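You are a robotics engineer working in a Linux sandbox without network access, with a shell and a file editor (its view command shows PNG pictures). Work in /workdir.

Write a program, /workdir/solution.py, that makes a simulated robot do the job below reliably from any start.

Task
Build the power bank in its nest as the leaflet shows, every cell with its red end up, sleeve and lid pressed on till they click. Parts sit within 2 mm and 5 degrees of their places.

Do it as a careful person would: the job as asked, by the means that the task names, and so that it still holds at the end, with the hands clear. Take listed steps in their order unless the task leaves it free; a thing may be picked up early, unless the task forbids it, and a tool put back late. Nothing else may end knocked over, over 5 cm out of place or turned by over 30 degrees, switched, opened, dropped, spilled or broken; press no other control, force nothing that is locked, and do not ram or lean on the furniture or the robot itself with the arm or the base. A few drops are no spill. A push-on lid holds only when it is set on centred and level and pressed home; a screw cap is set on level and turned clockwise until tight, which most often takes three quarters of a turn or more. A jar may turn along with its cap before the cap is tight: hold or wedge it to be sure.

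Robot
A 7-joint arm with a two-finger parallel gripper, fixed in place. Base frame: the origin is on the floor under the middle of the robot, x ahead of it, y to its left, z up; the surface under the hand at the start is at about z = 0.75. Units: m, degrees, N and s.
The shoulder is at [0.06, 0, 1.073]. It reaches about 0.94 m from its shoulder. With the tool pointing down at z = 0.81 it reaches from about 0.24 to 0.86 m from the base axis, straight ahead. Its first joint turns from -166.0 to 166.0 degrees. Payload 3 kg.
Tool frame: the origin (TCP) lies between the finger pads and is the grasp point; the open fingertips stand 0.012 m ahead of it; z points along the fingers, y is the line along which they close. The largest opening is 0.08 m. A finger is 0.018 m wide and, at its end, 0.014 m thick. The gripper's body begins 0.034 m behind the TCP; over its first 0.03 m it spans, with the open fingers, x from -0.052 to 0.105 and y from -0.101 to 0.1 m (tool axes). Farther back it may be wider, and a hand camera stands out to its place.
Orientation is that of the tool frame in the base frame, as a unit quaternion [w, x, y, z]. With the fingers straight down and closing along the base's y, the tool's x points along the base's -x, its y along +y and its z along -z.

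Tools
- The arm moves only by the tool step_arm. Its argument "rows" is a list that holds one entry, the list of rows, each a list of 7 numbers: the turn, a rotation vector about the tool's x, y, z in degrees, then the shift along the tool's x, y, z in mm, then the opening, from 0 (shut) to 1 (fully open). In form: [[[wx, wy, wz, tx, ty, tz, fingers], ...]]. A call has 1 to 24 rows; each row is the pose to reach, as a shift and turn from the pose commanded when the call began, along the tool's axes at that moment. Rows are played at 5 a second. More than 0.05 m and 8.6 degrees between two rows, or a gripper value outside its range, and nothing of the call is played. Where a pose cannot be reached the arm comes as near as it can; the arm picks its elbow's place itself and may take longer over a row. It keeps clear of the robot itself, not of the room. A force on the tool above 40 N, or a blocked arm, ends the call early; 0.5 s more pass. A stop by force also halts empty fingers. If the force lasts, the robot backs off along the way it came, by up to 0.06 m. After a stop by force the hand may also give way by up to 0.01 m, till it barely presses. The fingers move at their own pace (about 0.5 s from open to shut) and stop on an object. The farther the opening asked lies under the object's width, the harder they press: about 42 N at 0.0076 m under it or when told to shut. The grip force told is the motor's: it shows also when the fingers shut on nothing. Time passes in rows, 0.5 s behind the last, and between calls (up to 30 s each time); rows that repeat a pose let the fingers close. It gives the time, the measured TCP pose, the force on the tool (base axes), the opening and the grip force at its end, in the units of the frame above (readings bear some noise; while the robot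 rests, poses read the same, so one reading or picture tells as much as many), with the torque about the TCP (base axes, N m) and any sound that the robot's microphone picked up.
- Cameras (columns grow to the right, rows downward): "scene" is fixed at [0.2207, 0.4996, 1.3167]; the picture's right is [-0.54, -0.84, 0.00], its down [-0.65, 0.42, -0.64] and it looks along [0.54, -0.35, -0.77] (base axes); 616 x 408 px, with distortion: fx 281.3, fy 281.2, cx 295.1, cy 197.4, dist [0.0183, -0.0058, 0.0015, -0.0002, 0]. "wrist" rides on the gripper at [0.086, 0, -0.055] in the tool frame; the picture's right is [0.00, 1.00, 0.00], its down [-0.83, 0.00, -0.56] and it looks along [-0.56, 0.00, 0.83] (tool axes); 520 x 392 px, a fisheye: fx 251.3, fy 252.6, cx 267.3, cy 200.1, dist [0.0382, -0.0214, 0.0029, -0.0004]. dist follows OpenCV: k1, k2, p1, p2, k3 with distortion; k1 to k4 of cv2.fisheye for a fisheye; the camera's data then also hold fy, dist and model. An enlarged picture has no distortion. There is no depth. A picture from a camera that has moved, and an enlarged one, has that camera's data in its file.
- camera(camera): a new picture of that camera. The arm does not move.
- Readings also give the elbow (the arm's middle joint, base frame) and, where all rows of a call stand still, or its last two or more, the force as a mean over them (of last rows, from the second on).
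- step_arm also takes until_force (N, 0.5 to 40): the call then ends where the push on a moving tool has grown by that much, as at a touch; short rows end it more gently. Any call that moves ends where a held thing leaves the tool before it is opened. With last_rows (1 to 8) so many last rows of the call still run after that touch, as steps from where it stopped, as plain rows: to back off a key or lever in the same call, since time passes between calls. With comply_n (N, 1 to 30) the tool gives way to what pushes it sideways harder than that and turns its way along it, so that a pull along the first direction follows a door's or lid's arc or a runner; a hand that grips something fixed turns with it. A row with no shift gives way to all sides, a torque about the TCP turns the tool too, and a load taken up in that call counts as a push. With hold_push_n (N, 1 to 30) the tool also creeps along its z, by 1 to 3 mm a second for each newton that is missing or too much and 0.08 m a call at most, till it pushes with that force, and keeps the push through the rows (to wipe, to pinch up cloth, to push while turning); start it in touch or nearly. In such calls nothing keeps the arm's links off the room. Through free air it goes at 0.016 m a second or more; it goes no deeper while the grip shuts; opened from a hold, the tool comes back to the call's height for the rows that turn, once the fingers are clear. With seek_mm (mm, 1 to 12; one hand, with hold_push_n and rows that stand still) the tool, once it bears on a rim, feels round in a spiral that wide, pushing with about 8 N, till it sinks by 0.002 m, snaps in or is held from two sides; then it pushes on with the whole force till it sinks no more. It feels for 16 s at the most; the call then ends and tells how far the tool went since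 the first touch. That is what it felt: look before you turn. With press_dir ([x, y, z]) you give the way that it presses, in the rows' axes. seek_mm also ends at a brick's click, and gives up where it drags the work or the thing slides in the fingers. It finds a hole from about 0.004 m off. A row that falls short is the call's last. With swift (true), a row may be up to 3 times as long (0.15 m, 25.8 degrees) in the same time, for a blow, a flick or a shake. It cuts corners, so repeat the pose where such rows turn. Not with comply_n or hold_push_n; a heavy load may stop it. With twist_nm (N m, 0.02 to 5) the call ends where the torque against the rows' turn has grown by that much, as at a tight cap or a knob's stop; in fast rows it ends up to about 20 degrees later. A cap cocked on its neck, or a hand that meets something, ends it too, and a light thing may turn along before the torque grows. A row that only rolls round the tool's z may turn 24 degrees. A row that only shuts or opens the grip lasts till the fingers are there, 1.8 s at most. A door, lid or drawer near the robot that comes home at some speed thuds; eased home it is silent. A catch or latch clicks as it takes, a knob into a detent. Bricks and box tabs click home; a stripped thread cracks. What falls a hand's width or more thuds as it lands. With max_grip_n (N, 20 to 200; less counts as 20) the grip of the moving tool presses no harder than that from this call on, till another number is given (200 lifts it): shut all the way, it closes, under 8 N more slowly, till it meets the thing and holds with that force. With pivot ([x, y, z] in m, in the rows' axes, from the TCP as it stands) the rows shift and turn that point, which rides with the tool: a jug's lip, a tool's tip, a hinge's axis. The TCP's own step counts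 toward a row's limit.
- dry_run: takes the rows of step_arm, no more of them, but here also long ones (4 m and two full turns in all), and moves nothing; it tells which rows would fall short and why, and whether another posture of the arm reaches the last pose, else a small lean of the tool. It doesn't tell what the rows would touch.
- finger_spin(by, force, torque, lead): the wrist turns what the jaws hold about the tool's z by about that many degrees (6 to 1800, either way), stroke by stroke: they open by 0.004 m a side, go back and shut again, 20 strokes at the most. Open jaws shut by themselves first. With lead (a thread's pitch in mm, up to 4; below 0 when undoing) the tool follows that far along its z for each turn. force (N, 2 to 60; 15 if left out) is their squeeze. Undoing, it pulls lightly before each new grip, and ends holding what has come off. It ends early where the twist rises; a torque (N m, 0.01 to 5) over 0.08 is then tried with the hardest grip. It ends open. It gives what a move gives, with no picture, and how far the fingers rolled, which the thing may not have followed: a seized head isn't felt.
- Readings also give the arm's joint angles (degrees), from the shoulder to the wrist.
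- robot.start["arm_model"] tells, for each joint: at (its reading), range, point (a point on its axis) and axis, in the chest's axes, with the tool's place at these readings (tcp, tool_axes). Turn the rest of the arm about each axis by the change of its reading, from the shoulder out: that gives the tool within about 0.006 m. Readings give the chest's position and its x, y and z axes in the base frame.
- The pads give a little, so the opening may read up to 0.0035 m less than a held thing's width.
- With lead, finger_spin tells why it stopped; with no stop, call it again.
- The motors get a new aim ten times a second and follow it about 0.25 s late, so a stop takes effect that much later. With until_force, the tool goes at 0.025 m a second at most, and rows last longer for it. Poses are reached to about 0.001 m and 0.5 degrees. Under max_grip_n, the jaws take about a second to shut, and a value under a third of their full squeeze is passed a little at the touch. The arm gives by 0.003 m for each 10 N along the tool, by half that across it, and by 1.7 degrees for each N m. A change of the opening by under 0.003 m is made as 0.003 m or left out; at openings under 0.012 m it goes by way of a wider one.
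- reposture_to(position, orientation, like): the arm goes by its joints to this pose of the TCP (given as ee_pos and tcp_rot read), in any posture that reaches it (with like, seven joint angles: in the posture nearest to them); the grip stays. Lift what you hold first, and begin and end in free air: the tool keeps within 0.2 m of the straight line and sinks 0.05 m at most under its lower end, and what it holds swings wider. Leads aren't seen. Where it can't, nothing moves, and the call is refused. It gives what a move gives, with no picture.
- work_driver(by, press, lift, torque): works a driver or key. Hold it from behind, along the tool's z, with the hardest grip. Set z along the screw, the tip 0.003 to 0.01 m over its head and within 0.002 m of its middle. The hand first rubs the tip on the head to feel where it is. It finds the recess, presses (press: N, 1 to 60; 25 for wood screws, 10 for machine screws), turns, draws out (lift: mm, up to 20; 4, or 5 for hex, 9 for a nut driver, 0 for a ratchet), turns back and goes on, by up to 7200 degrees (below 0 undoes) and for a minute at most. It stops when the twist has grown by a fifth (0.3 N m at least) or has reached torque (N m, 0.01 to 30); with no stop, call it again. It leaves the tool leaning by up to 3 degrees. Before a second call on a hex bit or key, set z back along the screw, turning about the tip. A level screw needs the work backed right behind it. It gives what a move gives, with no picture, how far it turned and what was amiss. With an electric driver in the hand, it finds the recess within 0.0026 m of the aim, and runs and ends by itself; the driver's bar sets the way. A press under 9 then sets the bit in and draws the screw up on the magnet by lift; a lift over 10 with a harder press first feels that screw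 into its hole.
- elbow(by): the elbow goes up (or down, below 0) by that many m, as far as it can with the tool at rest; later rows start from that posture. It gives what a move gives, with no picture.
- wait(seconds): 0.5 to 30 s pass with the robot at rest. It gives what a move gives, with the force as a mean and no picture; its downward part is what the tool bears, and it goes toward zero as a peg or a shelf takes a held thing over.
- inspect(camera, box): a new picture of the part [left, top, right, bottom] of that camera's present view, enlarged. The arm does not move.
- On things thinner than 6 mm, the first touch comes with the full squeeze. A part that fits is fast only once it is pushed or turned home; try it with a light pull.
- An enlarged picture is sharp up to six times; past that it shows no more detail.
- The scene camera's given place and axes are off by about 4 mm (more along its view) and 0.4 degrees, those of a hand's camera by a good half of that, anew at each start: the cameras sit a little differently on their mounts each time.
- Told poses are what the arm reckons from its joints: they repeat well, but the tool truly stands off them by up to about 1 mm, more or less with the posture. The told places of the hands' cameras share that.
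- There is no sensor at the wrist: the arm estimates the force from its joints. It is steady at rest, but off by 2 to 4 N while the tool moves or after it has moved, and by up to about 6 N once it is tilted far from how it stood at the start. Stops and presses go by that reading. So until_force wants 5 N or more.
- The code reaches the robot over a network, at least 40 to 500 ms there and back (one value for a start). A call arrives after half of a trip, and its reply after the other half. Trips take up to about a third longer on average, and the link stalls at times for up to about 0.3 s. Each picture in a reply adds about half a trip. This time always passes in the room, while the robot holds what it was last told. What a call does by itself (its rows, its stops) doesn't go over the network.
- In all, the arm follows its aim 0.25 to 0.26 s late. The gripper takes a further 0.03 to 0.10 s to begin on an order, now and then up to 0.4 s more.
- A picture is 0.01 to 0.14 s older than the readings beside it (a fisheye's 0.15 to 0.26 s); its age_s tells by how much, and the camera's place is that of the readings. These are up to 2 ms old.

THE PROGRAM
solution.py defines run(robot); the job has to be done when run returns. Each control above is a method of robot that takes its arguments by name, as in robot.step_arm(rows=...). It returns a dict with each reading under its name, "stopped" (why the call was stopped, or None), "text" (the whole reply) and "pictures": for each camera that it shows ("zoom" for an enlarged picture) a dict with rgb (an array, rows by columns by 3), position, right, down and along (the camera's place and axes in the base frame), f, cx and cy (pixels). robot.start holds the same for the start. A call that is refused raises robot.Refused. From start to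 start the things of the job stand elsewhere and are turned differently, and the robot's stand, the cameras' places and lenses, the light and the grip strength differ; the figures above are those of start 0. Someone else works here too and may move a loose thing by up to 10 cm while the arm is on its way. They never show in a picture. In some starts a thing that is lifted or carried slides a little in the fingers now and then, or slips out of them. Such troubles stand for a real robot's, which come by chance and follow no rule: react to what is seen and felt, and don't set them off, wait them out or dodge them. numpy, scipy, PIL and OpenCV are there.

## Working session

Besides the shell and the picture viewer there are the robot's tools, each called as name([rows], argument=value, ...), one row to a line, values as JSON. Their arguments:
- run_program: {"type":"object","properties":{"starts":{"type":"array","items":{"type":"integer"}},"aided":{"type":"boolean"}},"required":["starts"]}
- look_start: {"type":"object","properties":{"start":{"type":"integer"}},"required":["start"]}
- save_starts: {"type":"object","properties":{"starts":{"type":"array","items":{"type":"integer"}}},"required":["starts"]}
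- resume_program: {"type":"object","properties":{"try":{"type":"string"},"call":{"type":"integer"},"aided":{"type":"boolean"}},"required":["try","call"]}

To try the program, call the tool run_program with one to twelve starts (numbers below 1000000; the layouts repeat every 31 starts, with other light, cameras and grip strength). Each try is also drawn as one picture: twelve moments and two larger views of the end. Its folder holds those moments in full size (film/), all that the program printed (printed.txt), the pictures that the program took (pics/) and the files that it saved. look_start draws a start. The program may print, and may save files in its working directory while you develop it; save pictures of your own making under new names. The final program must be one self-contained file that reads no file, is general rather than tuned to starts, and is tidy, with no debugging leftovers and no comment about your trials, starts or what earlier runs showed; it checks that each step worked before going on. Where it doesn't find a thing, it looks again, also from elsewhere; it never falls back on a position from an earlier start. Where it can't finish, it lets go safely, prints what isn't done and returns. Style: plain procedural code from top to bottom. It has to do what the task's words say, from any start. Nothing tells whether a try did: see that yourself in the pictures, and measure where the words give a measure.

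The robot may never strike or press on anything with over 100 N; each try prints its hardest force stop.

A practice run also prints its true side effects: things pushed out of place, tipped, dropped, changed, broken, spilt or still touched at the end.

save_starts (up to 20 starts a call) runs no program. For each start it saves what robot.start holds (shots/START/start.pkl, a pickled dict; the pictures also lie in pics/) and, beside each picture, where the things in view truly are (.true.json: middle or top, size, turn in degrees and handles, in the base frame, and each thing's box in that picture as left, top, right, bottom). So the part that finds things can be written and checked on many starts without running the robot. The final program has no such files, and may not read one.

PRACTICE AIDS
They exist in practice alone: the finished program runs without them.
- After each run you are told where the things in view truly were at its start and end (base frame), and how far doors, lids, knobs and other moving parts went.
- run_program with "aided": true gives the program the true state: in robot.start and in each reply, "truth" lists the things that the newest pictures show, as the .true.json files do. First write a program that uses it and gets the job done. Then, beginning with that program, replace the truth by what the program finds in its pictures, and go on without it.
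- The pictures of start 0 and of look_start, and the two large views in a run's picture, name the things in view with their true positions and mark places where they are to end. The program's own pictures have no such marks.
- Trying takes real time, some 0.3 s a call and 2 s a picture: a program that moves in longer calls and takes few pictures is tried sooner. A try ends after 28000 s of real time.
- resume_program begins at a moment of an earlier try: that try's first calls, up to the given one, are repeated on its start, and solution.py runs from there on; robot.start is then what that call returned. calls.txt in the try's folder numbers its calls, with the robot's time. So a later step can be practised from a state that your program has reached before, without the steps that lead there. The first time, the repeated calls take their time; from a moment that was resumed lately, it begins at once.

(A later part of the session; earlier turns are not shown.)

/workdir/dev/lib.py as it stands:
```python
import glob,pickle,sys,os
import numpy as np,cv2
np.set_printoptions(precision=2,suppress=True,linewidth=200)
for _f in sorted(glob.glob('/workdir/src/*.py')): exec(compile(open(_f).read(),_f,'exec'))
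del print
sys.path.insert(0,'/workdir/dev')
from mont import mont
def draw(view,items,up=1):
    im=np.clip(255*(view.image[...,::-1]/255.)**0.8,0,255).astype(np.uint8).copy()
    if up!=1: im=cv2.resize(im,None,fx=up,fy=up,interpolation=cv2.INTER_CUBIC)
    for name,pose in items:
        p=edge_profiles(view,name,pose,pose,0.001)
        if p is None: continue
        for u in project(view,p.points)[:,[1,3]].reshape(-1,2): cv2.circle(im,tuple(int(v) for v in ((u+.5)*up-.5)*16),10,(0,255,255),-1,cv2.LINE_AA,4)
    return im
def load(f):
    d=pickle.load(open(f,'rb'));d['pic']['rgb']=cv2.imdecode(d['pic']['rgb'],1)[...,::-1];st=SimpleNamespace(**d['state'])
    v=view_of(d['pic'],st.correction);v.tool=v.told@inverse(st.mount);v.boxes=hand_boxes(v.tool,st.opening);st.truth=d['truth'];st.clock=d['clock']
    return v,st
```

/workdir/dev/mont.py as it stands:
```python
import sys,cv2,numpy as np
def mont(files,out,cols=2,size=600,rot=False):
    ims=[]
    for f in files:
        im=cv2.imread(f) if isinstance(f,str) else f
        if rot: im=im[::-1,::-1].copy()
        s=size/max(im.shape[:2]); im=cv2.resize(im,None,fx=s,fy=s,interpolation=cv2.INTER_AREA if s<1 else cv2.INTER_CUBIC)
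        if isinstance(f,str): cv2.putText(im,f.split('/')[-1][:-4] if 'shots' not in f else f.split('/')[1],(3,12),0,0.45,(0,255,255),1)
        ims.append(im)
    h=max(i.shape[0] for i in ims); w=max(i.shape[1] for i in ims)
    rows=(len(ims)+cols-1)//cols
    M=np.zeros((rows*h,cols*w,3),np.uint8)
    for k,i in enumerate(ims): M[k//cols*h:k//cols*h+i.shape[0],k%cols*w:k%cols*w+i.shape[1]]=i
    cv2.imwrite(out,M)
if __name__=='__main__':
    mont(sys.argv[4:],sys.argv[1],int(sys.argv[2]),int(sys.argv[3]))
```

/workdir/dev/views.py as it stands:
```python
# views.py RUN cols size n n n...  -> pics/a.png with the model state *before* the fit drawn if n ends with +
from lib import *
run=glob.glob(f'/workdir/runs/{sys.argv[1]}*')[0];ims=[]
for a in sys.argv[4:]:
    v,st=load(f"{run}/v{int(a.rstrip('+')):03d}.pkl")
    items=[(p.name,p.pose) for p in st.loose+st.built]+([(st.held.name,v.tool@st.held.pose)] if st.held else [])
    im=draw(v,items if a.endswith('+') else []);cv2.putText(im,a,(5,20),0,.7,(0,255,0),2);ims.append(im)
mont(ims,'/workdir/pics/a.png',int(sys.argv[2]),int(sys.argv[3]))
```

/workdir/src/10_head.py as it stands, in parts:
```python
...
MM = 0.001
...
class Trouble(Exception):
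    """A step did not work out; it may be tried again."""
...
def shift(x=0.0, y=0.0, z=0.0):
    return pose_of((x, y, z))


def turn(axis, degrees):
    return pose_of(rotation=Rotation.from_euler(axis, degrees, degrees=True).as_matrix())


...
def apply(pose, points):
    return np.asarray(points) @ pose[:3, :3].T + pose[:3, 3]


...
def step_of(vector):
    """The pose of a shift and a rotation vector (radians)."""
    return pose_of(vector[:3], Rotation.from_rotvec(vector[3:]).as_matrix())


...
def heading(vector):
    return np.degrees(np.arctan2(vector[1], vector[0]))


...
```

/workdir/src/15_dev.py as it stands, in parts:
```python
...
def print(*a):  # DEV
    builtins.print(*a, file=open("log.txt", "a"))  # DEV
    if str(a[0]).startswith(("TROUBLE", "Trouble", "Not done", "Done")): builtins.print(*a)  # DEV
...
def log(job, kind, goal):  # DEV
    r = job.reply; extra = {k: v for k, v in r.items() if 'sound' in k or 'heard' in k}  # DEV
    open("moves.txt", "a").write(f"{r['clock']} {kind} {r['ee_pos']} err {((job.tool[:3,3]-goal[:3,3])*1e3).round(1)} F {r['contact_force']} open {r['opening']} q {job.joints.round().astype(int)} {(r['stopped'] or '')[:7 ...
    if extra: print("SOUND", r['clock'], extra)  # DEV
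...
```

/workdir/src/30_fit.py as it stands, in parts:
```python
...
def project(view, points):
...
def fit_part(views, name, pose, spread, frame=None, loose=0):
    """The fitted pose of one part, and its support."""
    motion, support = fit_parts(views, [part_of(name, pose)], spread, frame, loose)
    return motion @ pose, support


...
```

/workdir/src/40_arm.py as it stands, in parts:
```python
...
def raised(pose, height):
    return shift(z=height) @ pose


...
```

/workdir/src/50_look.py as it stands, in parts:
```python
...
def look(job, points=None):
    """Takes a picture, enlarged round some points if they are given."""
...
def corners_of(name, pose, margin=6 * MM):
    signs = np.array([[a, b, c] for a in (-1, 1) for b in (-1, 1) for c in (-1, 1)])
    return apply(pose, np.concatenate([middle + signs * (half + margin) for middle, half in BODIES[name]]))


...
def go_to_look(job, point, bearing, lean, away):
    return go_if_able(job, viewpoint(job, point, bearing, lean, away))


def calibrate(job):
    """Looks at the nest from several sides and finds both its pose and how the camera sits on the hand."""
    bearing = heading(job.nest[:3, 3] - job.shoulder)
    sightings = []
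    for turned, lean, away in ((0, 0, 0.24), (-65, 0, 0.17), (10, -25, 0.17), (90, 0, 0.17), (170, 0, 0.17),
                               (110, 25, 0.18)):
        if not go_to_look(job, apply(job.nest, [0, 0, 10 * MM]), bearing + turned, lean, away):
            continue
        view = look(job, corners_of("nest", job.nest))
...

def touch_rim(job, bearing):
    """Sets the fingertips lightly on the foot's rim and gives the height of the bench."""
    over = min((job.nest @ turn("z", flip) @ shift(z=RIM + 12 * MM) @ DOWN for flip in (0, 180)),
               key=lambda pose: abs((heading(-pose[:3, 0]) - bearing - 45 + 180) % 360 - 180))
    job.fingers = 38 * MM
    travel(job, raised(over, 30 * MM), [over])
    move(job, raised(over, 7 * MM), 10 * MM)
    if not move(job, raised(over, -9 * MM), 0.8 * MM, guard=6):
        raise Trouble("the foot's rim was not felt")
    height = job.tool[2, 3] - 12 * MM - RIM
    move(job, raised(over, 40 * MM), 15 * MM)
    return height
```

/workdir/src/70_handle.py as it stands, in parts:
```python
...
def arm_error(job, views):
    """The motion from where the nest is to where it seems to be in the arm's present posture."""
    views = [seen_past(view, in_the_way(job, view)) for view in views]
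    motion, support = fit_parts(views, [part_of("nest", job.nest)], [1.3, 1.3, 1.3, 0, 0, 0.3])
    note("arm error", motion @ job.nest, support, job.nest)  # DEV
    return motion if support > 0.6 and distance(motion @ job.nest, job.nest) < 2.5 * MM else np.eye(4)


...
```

```bash
cd /workdir && cat runs/010_start*/log.txt | grep "fit seated" | grep -v cell | sed 's/\[0[^]]*\] d//' | tr -s ' ' | sort -k3,3 -s | cut -c12-90; grep -A1 -h "^press" runs/010_start87/log.txt | cut -c1-60 | tr '\n' ';'
```

```text
 board [ 0.3 -0.4 0.4] [ 0.2 -0. -0. ] s 0.88
 board [0.6 0.1 1.7] [-0.1 -0. -0.1] s 1.00
 board [ 0.1 -0.4 0.9] [-0.5 0.5 -0. ] s 0.95
 board [0.8 0.2 1.9] [-0. -0.1 0.1] s 0.95
 cap [ 0.4 -0.2 0.3] [-0.1 -0. 0.1] s 0.99
 cap [ 0.2 0.3 -0. ] [-0.1 -0. -0.1] s 1.00
 cap [ 0.3 -0.1 0.3] [ 0. 0.1 -0.4] s 1.00
 cap [-0. -0.4 0.3] [-0.1 -0. -0.4] s 1.00
 lid [ 0.5 -0. 0.3] [ 0.1 0.1 -0.1] s 0.71
 lid [0.1 0.1 0.2] [ 0.1 0.1 -0.1] s 0.82
 lid [0.1 0.1 0.7] [ 0.1 0. -0.1] s 0.92
 plate [ 0.4 -0.3 0.2] [-0. 0. 0.] s 0.98
 plate [ 0. -0.5 0.1] [ 0. 0. -0.2] s 0.87
 plate [ 0. -0.1 0.1] [-0.1 0.1 0. ] s 0.97
 plate [-0.2 -0.4 0.1] [ 0. 0. -0.] s 0.98
 sleeve [ 0.4 -0.2 0. ] [ 0.1 0.1 -0. ] s 0.91
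 sleeve [ 0.4 -0.1 -0.3] [-0.1 -0.2 0.1] s 0.80
 sleeve [ 0.6 -0.1 0.1] [-0.2 -0.2 -0.1] s 0.90
 sleeve [ 0.6 -0.4 0.2] [ 0.1 -0.2 -0.2] s 0.96
 spacer [-0. 0.2 0.5] [-0.1 0. -0.4] s 0.89
 spacer [-0.2 0.6 0.4] [-0. -0. 0.2] s 0.82
 spacer [0.5 0.1 0.2] [-0. 0. -0.1] s 0.83
 spacer [0.2 0. 0.4] [ 0.1 -0. 0. ] s 0.88
press 0.0 [1.6, 1.5, 2.2];press -0.1 [0.9, 1.2, 4.0];press -0.3 [-0.3, 1.1, 7.3];press -0.4 [-1.9, 0.3, 12.2];press -0.6 [-1.5, 0.1, 14.3];SOUND 871.4 {'heard': 'snap'};press -1.5 [-5.5, -0.3, 17.5];===== lid 874.0;--;press 0.0 [0.5, -0.8, 1.9];press -0.1 [-0.1, -0.4, 4.7];press -0.2 [0.3, -0.4, 7.3];press -0.3 [-1.1, -0.4, 10.7];SOUND 930.2 {'heard': 'snap'};press -1.5 [-0.9, -0.4, 13.6];Done: the power bank is built.;
```

```bash
cd /workdir && for r in 69 87 90 65; do grep -E "fit nest|^calib|^bench" runs/010_start$r/log.txt | cut -c1-110 | tr -s ' '; done; grep "arm error" runs/010_start69/log.txt | sed 's/.*\] d//' | tr -s ' ' | tr '\n' ';' | cut -c1-1200; cd dev; python3 views.py 010_start69 4 330 5 6 7 8 9 10 54+ 68+
```

```text
bench 0.64 [0.227 0.563] 45
 fit nest [0.2355, 0.5665, 0.75] d [0. 0. 0.] [ 0. 0. -0.] s 0.58
 fit nest [0.2359, 0.5692, 0.744] d [0. 0. 0.] [0. 0. 0.] s 0.95
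 fit nest [0.2377, 0.565, 0.7445] d [0. 0. 0.] [ 0. -0. -0.] s 0.93
 fit nest [0.2351, 0.5662, 0.7436] d [0. 0. 0.] [-0. -0. 0.] s 0.86
 fit nest [0.2301, 0.5679, 0.7447] d [0. 0. 0.] [ 0. 0. -0.] s 0.89
 fit nest [0.231, 0.5643, 0.7466] d [0. 0. 0.] [-0. 0. -0.] s 0.66
 fit nest [0.2298, 0.5634, 0.7467] d [0. 0. 0.] [ 0. -0. -0.] s 0.72
calib [ 1.427 0.321 -6.214] [ 0.049 -0.179 0.554] [0.234 0.565 0.75 ] 8.288885009005275
bench 0.62 [0.799 0.147] 45
 fit nest [0.7994, 0.1426, 0.75] d [0. 0. 0.] [ 0. 0. -0.] s 0.59
 fit nest [0.8002, 0.1437, 0.749] d [0. 0. 0.] [ 0. -0. 0.] s 0.96
 fit nest [0.7999, 0.1422, 0.7493] d [0. 0. 0.] [-0. 0. 0.] s 0.93
 fit nest [0.7983, 0.143, 0.7494] d [0. 0. 0.] [-0. -0. 0.] s 0.90
 fit nest [0.798, 0.1416, 0.7492] d [0. 0. 0.] [ 0. 0. -0.] s 0.88
calib [ 0.119 0.551 -1.552] [ 0.199 -0.26 0.045] [0.799 0.142 0.75 ] 3.0245830491563765
bench 0.5 [0.708 0.235] 0
 fit nest [0.7152, 0.2339, 0.75] d [0. 0. 0.] [0. 0. 0.] s 0.76
 fit nest [0.7132, 0.2347, 0.7484] d [0. 0. 0.] [-0. -0. 0.] s 0.95
 fit nest [0.7144, 0.2361, 0.7494] d [0. 0. 0.] [-0. -0. 0.] s 0.96
 fit nest [0.7155, 0.232, 0.749] d [0. 0. 0.] [-0. 0. -0.] s 0.95
 fit nest [0.7175, 0.2338, 0.7491] d [0. 0. 0.] [-0. -0. -0.] s 0.98
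calib [ 0.267 1.918 -0.357] [-0.228 -0.33 0.124] [0.715 0.234 0.751] 3.9535624234552507
bench 0.81 [0.664 0.335] 0
 fit nest [0.6629, 0.3334, 0.75] d [0. 0. 0.] [ 0. 0. -0.] s 0.56
 fit nest [0.6633, 0.3363, 0.7483] d [0. 0. 0.] [0. 0. 0.] s 0.90
 fit nest [0.6656, 0.3369, 0.7491] d [0. 0. 0.] [-0. 0. 0.] s 0.82
 fit nest [0.6638, 0.3327, 0.7494] d [0. 0. 0.] [-0. -0. -0.] s 0.86
 fit nest [0.6664, 0.3331, 0.7491] d [0. 0. 0.] [-0. 0. -0.] s 0.88
 fit nest [0.6641, 0.333, 0.7491] d [0. 0. 0.] [0. 0. 0.] s 0.91
calib [-1.471 0.693 -0.611] [-0.238 -0.168 -0.111] [0.665 0.335 0.75 ] 3.3444040853756865
 [-0.4 1.4 0.1] [ 0. 0. -0.] s 0.89; [-0.5 0.7 -0.1] [0. 0. 0.1] s 0.74; [-0.4 1.1 -0.1] [0. 0. 0.] s 0.91; [-0.5 0.7 -0.5] [ 0. 0. -0.] s 0.89; [-0.5 0.4 0.2] [ 0. 0. -0.1] s 0.67; [-0.5 0.2 -0.1] [ 0. 0. -0.1] s 0.76; [-0.3 -0.2 -0.1] [ 0. 0. -0.1] s 0.80; [-0.3 -0.2 -0.3] [ 0. 0. -0.] s 0.71; [-0.7 -0.1 0.2] [ 0. 0. -0.1] s 0.68; [-0.6 -0.3 -0.4] [ 0. 0. -0.1] s 0.81; [-0.2 -0.5 -0. ] [ 0. 0. -0.] s 0.75; [ 0.1 -0.5 -0. ] [ 0. 0. -0.1] s 0.70; [-0. -0.4 -0.1] [ 0. 0. -0.] s 0.76; [-0. -0.4 -0.1] [ 0. 0. -0.] s 0.76; [-0.3 -1.2 0.2] [0. 0. 0.] s 0.83; [-0. -0.2 0.1] [ 0. 0. -0.] s 0.85; [-0. -0.5 -0. ] [ 0. 0. -0.] s 0.89; [-0.6 -0.4 -0. ] [ 0. 0. -0.1] s 0.76; [-0.4 -0.3 -0.1] [ 0. 0. -0.1] s 0.84; [-0.3 -0.5 0.3] [ 0. 0. -0.] s 0.82; [-0.1 -0.5 0.2] [ 0. 0. -0.] s 0.86; [-0.2 1.1 -0.2] [0. 0. 0.] s 0.90; [-0.3 0.7 -0.1] [0. 0. 0.] s 0.95; [ 0.7 0.3 -0.8] [0. 0. 0.1] s 0.86; [ 0.1 0.2 -1.1] [0. 0. 0.] s 0.80; [-0. 0.8 -0.3] [0. 0. 0.] s 0.82; [-0.4 0.6 0.4] [ 0. 0. -0.] s 0.79; [-0.1 1.1 -0.2] [0. 0. 0.] s 0.92; [-0.4 0.4 -0.2] [0. 0. 0.] s 0.75;
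```

View /workdir/pics/a.png

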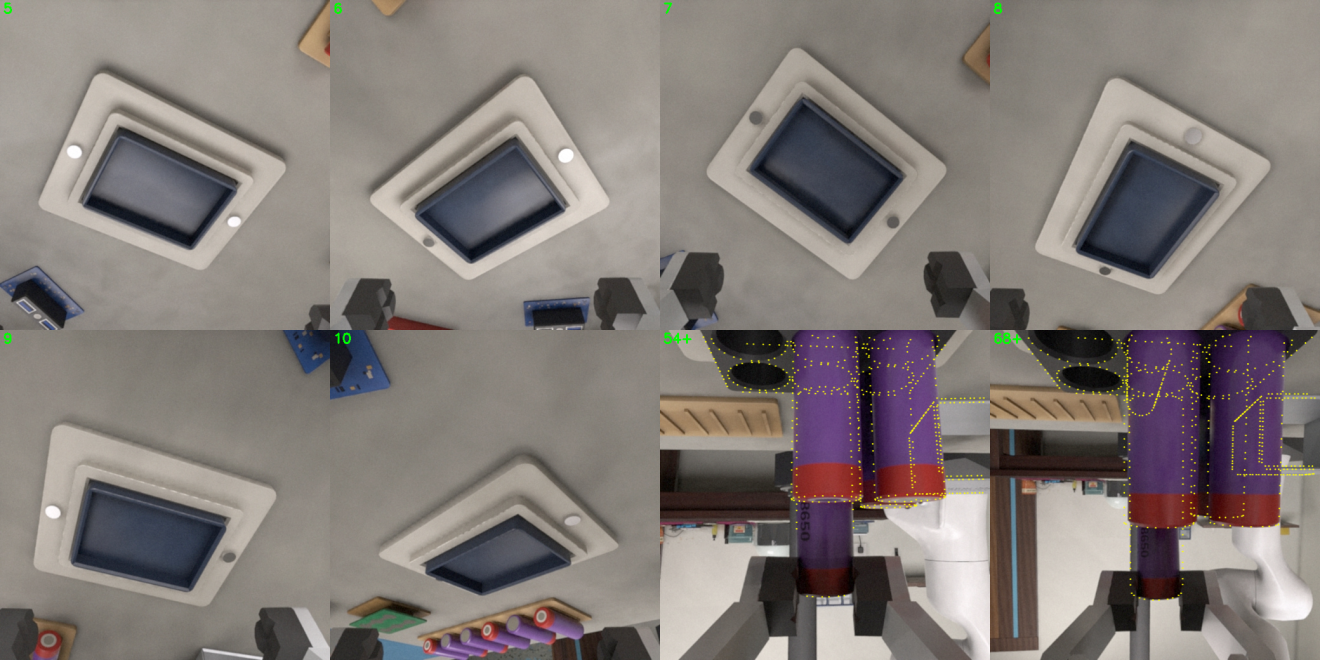

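```bash
cd /workdir && python3 - <<'EOF'
p='src/50_look.py'; s=open(p).read()
old=s[s.index("def calibrate(job)"):s.index("def touch_rim(")]
new='''def solve_camera(job, views, spread, height, doubt):
    """Fits the nest in each picture, and then both its pose and how the camera sits on the hand.
    The bench's height is known to within the doubt."""
    sightings = []
    for view in views:
        view.pose = view.told @ job.correction
        pose, support = fit_part([view], "nest", job.nest, spread, loose=np.array([2, 2, 2, 2, 2, 1]))
        note("nest", pose, support, job.nest)  # DEV
        if support > 0.6:
            sightings.append((view, project(view, corners_of("nest", pose, 0)), support**2))
    if len(sightings) < 3:
        raise Trouble("the nest was not seen well enough")

    def misfit(x):
        nest = shift(*x[6:9]) @ job.nest @ turn("z", x[9])
        misses = [x[:3] / (6 * MM), x[3:6] / 0.012, [(nest[2, 3] - height) / doubt]]
        for view, pixels, weight in sightings:
            view.pose = view.told @ step_of(x[:6])
            misses.append((project(view, corners_of("nest", nest, 0)) - pixels).ravel() * weight / np.sqrt(len(pixels)))
        return np.concatenate(misses)

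    x = least_squares(misfit, np.zeros(10), x_scale="jac").x
    job.correction, job.nest = step_of(x[:6]), shift(*x[6:9]) @ job.nest @ turn("z", x[9])
    print("calib", x[:3] * 1e3, np.degrees(x[3:6]), job.nest[:3, 3], np.std(misfit(x)[7:]) * 8)  # DEV


def calibrate(job):
    """Looks at the nest from several sides and feels its height, to learn how the camera sits on the hand."""
    bearing = heading(job.nest[:3, 3] - job.shoulder)
    viewpoints = (0, 0, 0.24), (-65, 0, 0.17), (10, -25, 0.17), (90, 0, 0.17), (170, 0, 0.17), (110, 25, 0.18)
    views = [look(job, corners_of("nest", job.nest, 9 * MM)) for turned, lean, away in viewpoints
             if go_to_look(job, apply(job.nest, [0, 0, 10 * MM]), bearing + turned, lean, away)]
    solve_camera(job, views, [8, 8, 8, 0, 0, 3], job.nest[2, 3], 0.5 * MM)
    height = touch_rim(job, bearing)
    for spread in ([3, 3, 3, 0, 0, 1], [1.5, 1.5, 1.5, 0, 0, 0.5]):
        solve_camera(job, views, spread, height, 0.05 * MM)
    job.mount = job.mount @ step_of(np.mean(job.mounts, 0))
    for part in job.loose:
        part.pose = raised(part.pose, job.nest[2, 3] - job.bench[2, 3])
    job.bench = job.nest @ turn("z", -90)


'''
s=s.replace(old,new); open(p,'w').write(s)
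EOF
cat > dev/t11.py <<'EOF'
# replay calibration; compare arm_error with one and two views
from lib import *
for r in sys.argv[1:]:
    run=glob.glob(f'/workdir/runs/{r}*')[0]
    L=open(run+'/log.txt').read().split('\n')
    ids=[int(L[i-1].split()[1]) for i,l in enumerate(L) if l.startswith('  fit nest') and L[i-1].startswith('  view')][1:]
    vs=[load(f'{run}/v{i:03d}.pkl') for i in ids]
    st=vs[0][1];job=SimpleNamespace(nest=st.nest,correction=np.eye(4));views=[v for v,_ in vs]
    h=load(f'{run}/v{ids[-1]+1:03d}.pkl')[1].nest[2,3]
    note=lambda n,p,s,b:print(round(s,2),end=' ')
    solve_camera(job, views, [8, 8, 8, 0, 0, 3], job.nest[2, 3], 0.5 * MM)
    for spread in ([3, 3, 3, 0, 0, 1], [1.5, 1.5, 1.5, 0, 0, 0.5]): solve_camera(job, views, spread, h, 0.05 * MM)
    note=lambda *a:None
    prev=None
    for i,l in enumerate(L):
        if l.startswith('lower') and 'cell' not in l:
            k=[int(m.split()[1]) for m in L[:i] if m.startswith('  view')][-1]
            (a,sa),(b,sb)=load(f'{run}/v{k-2:03d}.pkl'),load(f'{run}/v{k:03d}.pkl')
            for v in (a,b): v.pose=v.told@job.correction
            sb.nest=job.nest
            print(l.split()[1],*[((arm_error(sb,v)@sb.nest-sb.nest)[:3,3]*1e3).round(1) for v in ([a,b],[b])],end='; ')
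    print()
EOF
cd dev; python3 t11.py 010_start69 010_start65 010_start87 010_start90 | tr -s ' '
```

```text
 fit nest [0.2359, 0.5693, 0.7438] d [ 0.4 2.8 -6.2] [-0.1 -0.3 -0.1] s 0.95
 fit nest [0.2377, 0.565, 0.7445] d [ 2.2 -1.6 -5.5] [-0.2 0.1 -0.1] s 0.92
 fit nest [0.2351, 0.5662, 0.7436] d [-0.4 -0.3 -6.4] [-0.2 -0.2 -0. ] s 0.86
 fit nest [0.2301, 0.5679, 0.7447] d [-5.4 1.4 -5.3] [ 0.2 -0.4 -0.1] s 0.90
 fit nest [0.2307, 0.5625, 0.7448] d [-4.8 -4.1 -5.2] [ 0.1 0.3 -0.2] s 0.87
 fit nest [0.2273, 0.5664, 0.747] d [-8.2 -0.1 -3. ] [ 0. -0.1 -0.1] s 0.90
calib [ 1.247 -0.542 -6.836] [-0.107 -0.011 0.083] [0.234 0.565 0.75 ] 2.364302790252236
 fit nest [0.2336, 0.566, 0.7494] d [ 0.1 0.5 -0.8] [ 0. -0.3 -0. ] s 0.95
 fit nest [0.2336, 0.5656, 0.75] d [ 0. 0.1 -0.1] [-0.2 0. -0.1] s 0.92
 fit nest [0.2337, 0.5651, 0.7503] d [ 0.2 -0.4 0.2] [-0.1 -0.2 0. ] s 0.86
 fit nest [0.2336, 0.5656, 0.7503] d [0.1 0.1 0.1] [ 0.2 -0.3 -0. ] s 0.90
 fit nest [0.2336, 0.5655, 0.7503] d [ 0.1 -0. 0.2] [-0. 0.3 -0.1] s 0.88
 fit nest [0.2333, 0.5655, 0.7503] d [-0.2 0. 0.1] [-0. 0.1 0. ] s 0.90
calib [ 1.249 -0.441 -7.022] [-0.115 -0.014 0.092] [0.234 0.566 0.75 ] 0.2605760296475684
 fit nest [0.2336, 0.566, 0.7497] d [ 0.1 0.5 -0.7] [ 0. -0.3 -0.1] s 0.95
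 fit nest [0.2335, 0.5656, 0.7503] d [ 0. 0.1 -0.1] [-0.1 0. -0.1] s 0.92
 fit nest [0.2337, 0.5652, 0.7505] d [ 0.2 -0.3 0.1] [-0.1 -0.2 0. ] s 0.86
 fit nest [0.2336, 0.5656, 0.7505] d [0. 0.1 0.1] [ 0.2 -0.3 -0. ] s 0.90
 fit nest [0.2336, 0.5655, 0.7505] d [ 0.1 -0. 0.2] [-0. 0.3 -0.1] s 0.88
 fit nest [0.2334, 0.5655, 0.7505] d [-0.1 0. 0.1] [-0.1 0.1 0. ] s 0.90
calib [ 1.25 -0.442 -7.021] [-0.115 -0.014 0.092] [0.234 0.566 0.75 ] 0.2510585061311937
 fit arm error [0.2336, 0.5657, 0.7511] d [0.1 0.2 0.7] [ 0. 0. -0.] s 0.93
 fit arm error [0.2335, 0.5657, 0.7508] d [-0. 0.2 0.4] [ 0. 0. -0.] s 0.93
plate [0.1 0.2 0.7] [-0. 0.2 0.4]; fit arm error [0.2337, 0.5656, 0.7507] d [0.1 0.1 0.3] [ 0. 0. -0.] s 0.94
 fit arm error [0.2337, 0.5656, 0.7507] d [0.1 0.1 0.3] [ 0. 0. -0.] s 0.96
spacer [0.1 0.1 0.3] [0.1 0.1 0.3]; fit arm error [0.2337, 0.5657, 0.7505] d [0.2 0.2 0.1] [ 0. 0. -0.] s 0.90
 fit arm error [0.2338, 0.5657, 0.7503] d [ 0.3 0.2 -0.1] [ 0. 0. -0.] s 0.87
cap [0.2 0.2 0.1] [ 0.3 0.2 -0.1]; fit arm error [0.2337, 0.5655, 0.7503] d [ 0.2 -0. -0.1] [0. 0. 0.] s 0.86
 fit arm error [0.2337, 0.5654, 0.7501] d [ 0.2 -0.1 -0.3] [0. 0. 0.] s 0.87
board [ 0.2 -0. -0.1] [ 0.2 -0.1 -0.3]; fit arm error [0.2339, 0.5656, 0.7503] d [ 0.4 0.1 -0.1] [ 0. 0. -0.] s 0.81
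 fit arm error [0.234, 0.5656, 0.7502] d [ 0.4 0.1 -0.1] [ 0. 0. -0.] s 0.76
sleeve [ 0.4 0.1 -0.1] [ 0.4 0.1 -0.1]; fit arm error [0.2338, 0.5657, 0.7505] d [0.2 0.2 0.1] [ 0. 0. -0.] s 0.92
 fit arm error [0.2338, 0.5657, 0.7505] d [0.3 0.2 0.1] [ 0. 0. -0.] s 0.91
lid [0.2 0.2 0.1] [0.3 0.2 0.1]; 
 fit nest [0.6633, 0.3364, 0.7483] d [ 0.4 3. -1.7] [ 0. 0.2 -0. ] s 0.90
 fit nest [0.6656, 0.3369, 0.7491] d [ 2.7 3.5 -0.9] [0.4 0. 0. ] s 0.82
 fit nest [0.6638, 0.3327, 0.7495] d [ 0.9 -0.7 -0.5] [-0.5 -0. 0. ] s 0.85
 fit nest [0.6664, 0.3331, 0.7491] d [ 3.5 -0.3 -0.9] [-0.2 -0. 0. ] s 0.89
 fit nest [0.6642, 0.333, 0.7492] d [ 1.3 -0.4 -0.8] [-0.5 -0.1 0.1] s 0.91
calib [-1.522 0.475 -0.357] [-0.241 -0.151 -0.1 ] [0.665 0.335 0.75 ] 2.7546067240442835
 fit nest [0.6653, 0.335, 0.7494] d [ 0.3 0.2 -0.6] [-0. -0.1 -0. ] s 0.90
 fit nest [0.6651, 0.3348, 0.7501] d [ 0. 0. -0.] [ 0.1 -0.1 0. ] s 0.82
 fit nest [0.6652, 0.3344, 0.7504] d [ 0.1 -0.4 0.3] [-0.2 -0.1 0. ] s 0.86
 fit nest [0.665, 0.3347, 0.75] d [-0. -0. -0.] [-0.1 0.2 0. ] s 0.89
 fit nest [0.6653, 0.3347, 0.7504] d [ 0.2 -0.1 0.3] [-0.2 -0. 0.1] s 0.91
calib [-1.49 0.69 -0.603] [-0.236 -0.161 -0.095] [0.665 0.335 0.75 ] 0.2427680619358367
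 fit nest [0.6654, 0.335, 0.7498] d [ 0.3 0.2 -0.6] [-0. -0.1 -0. ] s 0.90
 fit nest [0.6651, 0.3348, 0.7504] d [ 0. -0. -0.] [ 0.1 -0.1 0. ] s 0.82
 fit nest [0.6651, 0.3344, 0.7507] d [ 0.1 -0.3 0.3] [-0.2 -0.1 0. ] s 0.86
 fit nest [0.665, 0.3347, 0.7503] d [-0.1 -0. -0.1] [-0.1 0.2 0. ] s 0.89
 fit nest [0.6653, 0.3346, 0.7507] d [ 0.3 -0.1 0.3] [-0.2 -0. 0. ] s 0.91
calib [-1.49 0.694 -0.603] [-0.235 -0.161 -0.095] [0.665 0.335 0.75 ] 0.18292496925695448
 fit arm error [0.6653, 0.3347, 0.7508] d [ 0.3 -0.1 0.4] [ 0. 0. -0.] s 0.90
 fit arm error [0.6653, 0.3347, 0.7507] d [ 0.2 -0.1 0.3] [0. 0. 0.] s 0.85
plate [ 0.3 -0.1 0.4] [ 0.2 -0.1 0.3]; fit arm error [0.6652, 0.3348, 0.7506] d [ 0.1 -0. 0.2] [0. 0. 0.] s 0.91
 fit arm error [0.6652, 0.3348, 0.7506] d [ 0.1 -0. 0.2] [0. 0. 0.] s 0.89
spacer [ 0.1 -0. 0.2] [ 0.1 -0. 0.2]; fit arm error [0.665, 0.3345, 0.7507] d [-0. -0.3 0.3] [ 0. 0. -0.] s 0.78
 fit arm error [0.665, 0.3344, 0.7504] d [-0. -0.4 0. ] [0. 0. 0.] s 0.84
cap [-0. -0.3 0.3] [-0. -0.4 0. ]; fit arm error [0.6651, 0.3347, 0.7505] d [ 0. -0.1 0.1] [0. 0. 0.] s 0.88
 fit arm error [0.6651, 0.3346, 0.7505] d [ 0. -0.2 0.1] [ 0. 0. -0.] s 0.80
board [ 0. -0.1 0.1] [ 0. -0.2 0.1]; fit arm error [0.6648, 0.3344, 0.7501] d [-0.2 -0.4 -0.3] [0. 0. 0.] s 0.75
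 fit arm error [0.6648, 0.3344, 0.7503] d [-0.2 -0.3 -0.1] [0. 0. 0.] s 0.71
sleeve [-0.2 -0.4 -0.3] [-0.2 -0.3 -0.1]; 
 fit nest [0.8002, 0.1438, 0.749] d [ 0.8 1.2 -1. ] [ 0.2 -0. 0.1] s 0.96
 fit nest [0.7999, 0.1422, 0.7493] d [ 0.4 -0.4 -0.7] [ 0.3 -0.2 0.1] s 0.93
 fit nest [0.7982, 0.143, 0.7494] d [-1.2 0.5 -0.6] [ 0.1 -0.1 0.1] s 0.91
 fit nest [0.798, 0.1416, 0.7492] d [-1.4 -1. -0.8] [ 0. -0.1 0.2] s 0.87
calib [ 0.097 0.323 -1.218] [ 0.201 -0.251 0.024] [0.799 0.142 0.75 ] 0.67902131157193
 fit nest [0.7993, 0.1426, 0.7497] d [ 0.3 0.2 -0.3] [-0. 0.1 0. ] s 0.96
 fit nest [0.7988, 0.1426, 0.7501] d [-0.2 0.2 0.2] [ 0.3 0.1 -0. ] s 0.93
 fit nest [0.7991, 0.1422, 0.7502] d [ 0.2 -0.2 0.2] [-0.1 -0.3 -0.1] s 0.91
 fit nest [0.7989, 0.1423, 0.75] d [-0. -0.2 0. ] [ 0.2 -0.3 0. ] s 0.87
calib [ 0.096 0.547 -1.553] [ 0.199 -0.251 0.022] [0.799 0.142 0.75 ] 0.3528293834700486
 fit nest [0.7993, 0.1426, 0.7501] d [ 0.3 0.1 -0.3] [-0. 0.1 0. ] s 0.96
 fit nest [0.7988, 0.1426, 0.7506] d [-0.2 0.2 0.2] [ 0.3 0.1 -0. ] s 0.93
 fit nest [0.7991, 0.1422, 0.7506] d [ 0.2 -0.2 0.2] [-0.1 -0.3 -0.1] s 0.91
 fit nest [0.7989, 0.1423, 0.7504] d [-0. -0.2 0. ] [ 0.2 -0.3 0. ] s 0.87
calib [ 0.095 0.547 -1.555] [ 0.199 -0.251 0.021] [0.799 0.142 0.75 ] 0.24987823586192479
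 fit arm error [0.7992, 0.1424, 0.7509] d [ 0.3 -0.1 0.5] [0. 0. 0.] s 0.91
 fit arm error [0.7992, 0.1423, 0.7509] d [ 0.3 -0.1 0.5] [0. 0. 0.] s 0.93
plate [ 0.3 -0.1 0.5] [ 0.3 -0.1 0.5]; fit arm error [0.7991, 0.1424, 0.7508] d [ 0.2 -0. 0.4] [ 0. 0. -0.] s 0.95
 fit arm error [0.7991, 0.1424, 0.7509] d [ 0.2 -0. 0.5] [ 0. 0. -0.] s 0.93
spacer [ 0.2 -0. 0.4] [ 0.2 -0. 0.5]; fit arm error [0.7991, 0.1421, 0.7507] d [ 0.2 -0.3 0.3] [ 0. 0. -0.] s 0.78
 fit arm error [0.7991, 0.142, 0.7503] d [ 0.2 -0.4 -0. ] [0. 0. 0.] s 0.84
cap [ 0.2 -0.3 0.3] [ 0.2 -0.4 -0. ]; fit arm error [0.7992, 0.1422, 0.7504] d [ 0.3 -0.2 -0. ] [ 0. 0. -0.] s 0.82
 fit arm error [0.7993, 0.1423, 0.7504] d [ 0.3 -0.1 -0. ] [0. 0. 0.] s 0.85
cap [ 0.3 -0.2 -0. ] [ 0.3 -0.1 -0. ]; fit arm error [0.7992, 0.1422, 0.7503] d [ 0.3 -0.2 -0.1] [ 0. 0. -0.] s 0.66
 fit arm error [0.7991, 0.1422, 0.7503] d [ 0.2 -0.2 -0.1] [ 0. 0. -0.] s 0.68
cap [ 0.3 -0.2 -0.1] [ 0.2 -0.2 -0.1]; fit arm error [0.7992, 0.1424, 0.7507] d [ 0.3 -0. 0.3] [ 0. 0. -0.] s 0.88
 fit arm error [0.7992, 0.1423, 0.7504] d [ 0.2 -0.1 0. ] [ 0. 0. -0.] s 0.94
board [ 0.3 -0. 0.3] [ 0.2 -0.1 0. ]; fit arm error [0.7995, 0.1423, 0.7508] d [ 0.5 -0.2 0.4] [0. 0. 0.] s 0.83
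 fit arm error [0.7995, 0.1422, 0.7508] d [ 0.5 -0.2 0.4] [ 0. 0. -0.] s 0.78
sleeve [ 0.5 -0.2 0.4] [ 0.5 -0.2 0.4]; fit arm error [0.7994, 0.1424, 0.7506] d [0.4 0. 0.2] [0. 0. 0.] s 0.90
 fit arm error [0.7994, 0.1424, 0.7506] d [ 0.4 -0. 0.2] [ 0. 0. -0.] s 0.86
lid [0.4 0. 0.2] [ 0.4 -0. 0.2]; 
 fit nest [0.7132, 0.2347, 0.7484] d [-2. 0.7 -1.6] [-0.1 0. 0. ] s 0.94
 fit nest [0.7144, 0.2361, 0.7495] d [-0.8 2.2 -0.5] [0.2 0. 0. ] s 0.96
 fit nest [0.7155, 0.232, 0.749] d [ 0.3 -1.9 -1. ] [-0.4 -0.1 0. ] s 0.95
 fit nest [0.7175, 0.2338, 0.7491] d [ 2.3 -0.2 -0.9] [-0.1 -0.2 -0. ] s 0.98
calib [0.21 1.495 0.315] [-0.219 -0.312 0.098] [0.715 0.234 0.75 ] 0.5349644632425943
 fit nest [0.7157, 0.2343, 0.7495] d [ 0.3 0.2 -0.5] [-0.2 -0.2 -0. ] s 0.94
 fit nest [0.7153, 0.2341, 0.7504] d [-0.1 0. 0.4] [-0.1 -0. -0. ] s 0.96
 fit nest [0.7155, 0.2341, 0.75] d [ 0.1 -0. -0. ] [-0.1 -0.3 -0. ] s 0.95
 fit nest [0.7155, 0.2341, 0.75] d [0. 0. 0.] [ 0. 0.1 -0.1] s 0.98
calib [ 0.217 1.92 -0.335] [-0.227 -0.314 0.096] [0.715 0.234 0.751] 0.5552362724300188
 fit nest [0.7157, 0.2343, 0.7503] d [ 0.3 0.2 -0.5] [-0.2 -0.2 -0. ] s 0.95
 fit nest [0.7153, 0.2341, 0.7512] d [-0.1 -0. 0.4] [-0.1 -0. -0. ] s 0.96
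 fit nest [0.7155, 0.2341, 0.7508] d [ 0.1 -0. -0. ] [-0.1 -0.3 -0. ] s 0.95
 fit nest [0.7155, 0.2341, 0.7508] d [0. 0. 0.] [ 0. 0.1 -0.1] s 0.98
calib [ 0.218 1.919 -0.336] [-0.227 -0.315 0.097] [0.715 0.234 0.751] 0.21806373867330045
 fit arm error [0.7153, 0.2343, 0.751] d [-0.2 0.1 0.2] [ 0. 0. -0.] s 0.89
 fit arm error [0.7152, 0.2342, 0.751] d [-0.3 0.1 0.2] [ 0. 0. -0.] s 0.94
plate [-0.2 0.1 0.2] [-0.3 0.1 0.2]; fit arm error [0.7153, 0.2341, 0.7508] d [-0.1 -0. -0. ] [0. 0. 0.] s 0.96
 fit arm error [0.7153, 0.2341, 0.7508] d [-0.2 -0. 0. ] [0. 0. 0.] s 0.97
spacer [-0.1 -0. -0. ] [-0.2 -0. 0. ]; fit arm error [0.7153, 0.234, 0.7509] d [-0.1 -0.1 0.1] [0. 0. 0.] s 0.97
 fit arm error [0.7153, 0.234, 0.7507] d [-0.1 -0.2 -0.1] [ 0. 0. -0.] s 0.97
cap [-0.1 -0.1 0.1] [-0.1 -0.2 -0.1]; fit arm error [0.7156, 0.2342, 0.7506] d [ 0.2 0. -0.2] [ 0. 0. -0.] s 0.96
 fit arm error [0.7155, 0.2342, 0.7506] d [ 0.1 0. -0.2] [ 0. 0. -0.] s 0.94
board [ 0.2 0. -0.2] [ 0.1 0. -0.2]; fit arm error [0.7156, 0.2341, 0.7505] d [ 0.1 -0.1 -0.3] [0. 0. 0.] s 0.96
 fit arm error [0.7156, 0.2341, 0.7504] d [ 0.1 -0.1 -0.4] [0. 0. 0.] s 0.96
sleeve [ 0.1 -0.1 -0.3] [ 0.1 -0.1 -0.4]; fit arm error [0.7155, 0.2342, 0.7508] d [0.1 0. 0. ] [ 0. 0. -0.] s 0.98
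 fit arm error [0.7155, 0.2341, 0.7506] d [ 0.1 -0. -0.2] [ 0. 0. -0.] s 1.00
lid [0.1 0. 0. ] [ 0.1 -0. -0.2]; 
```

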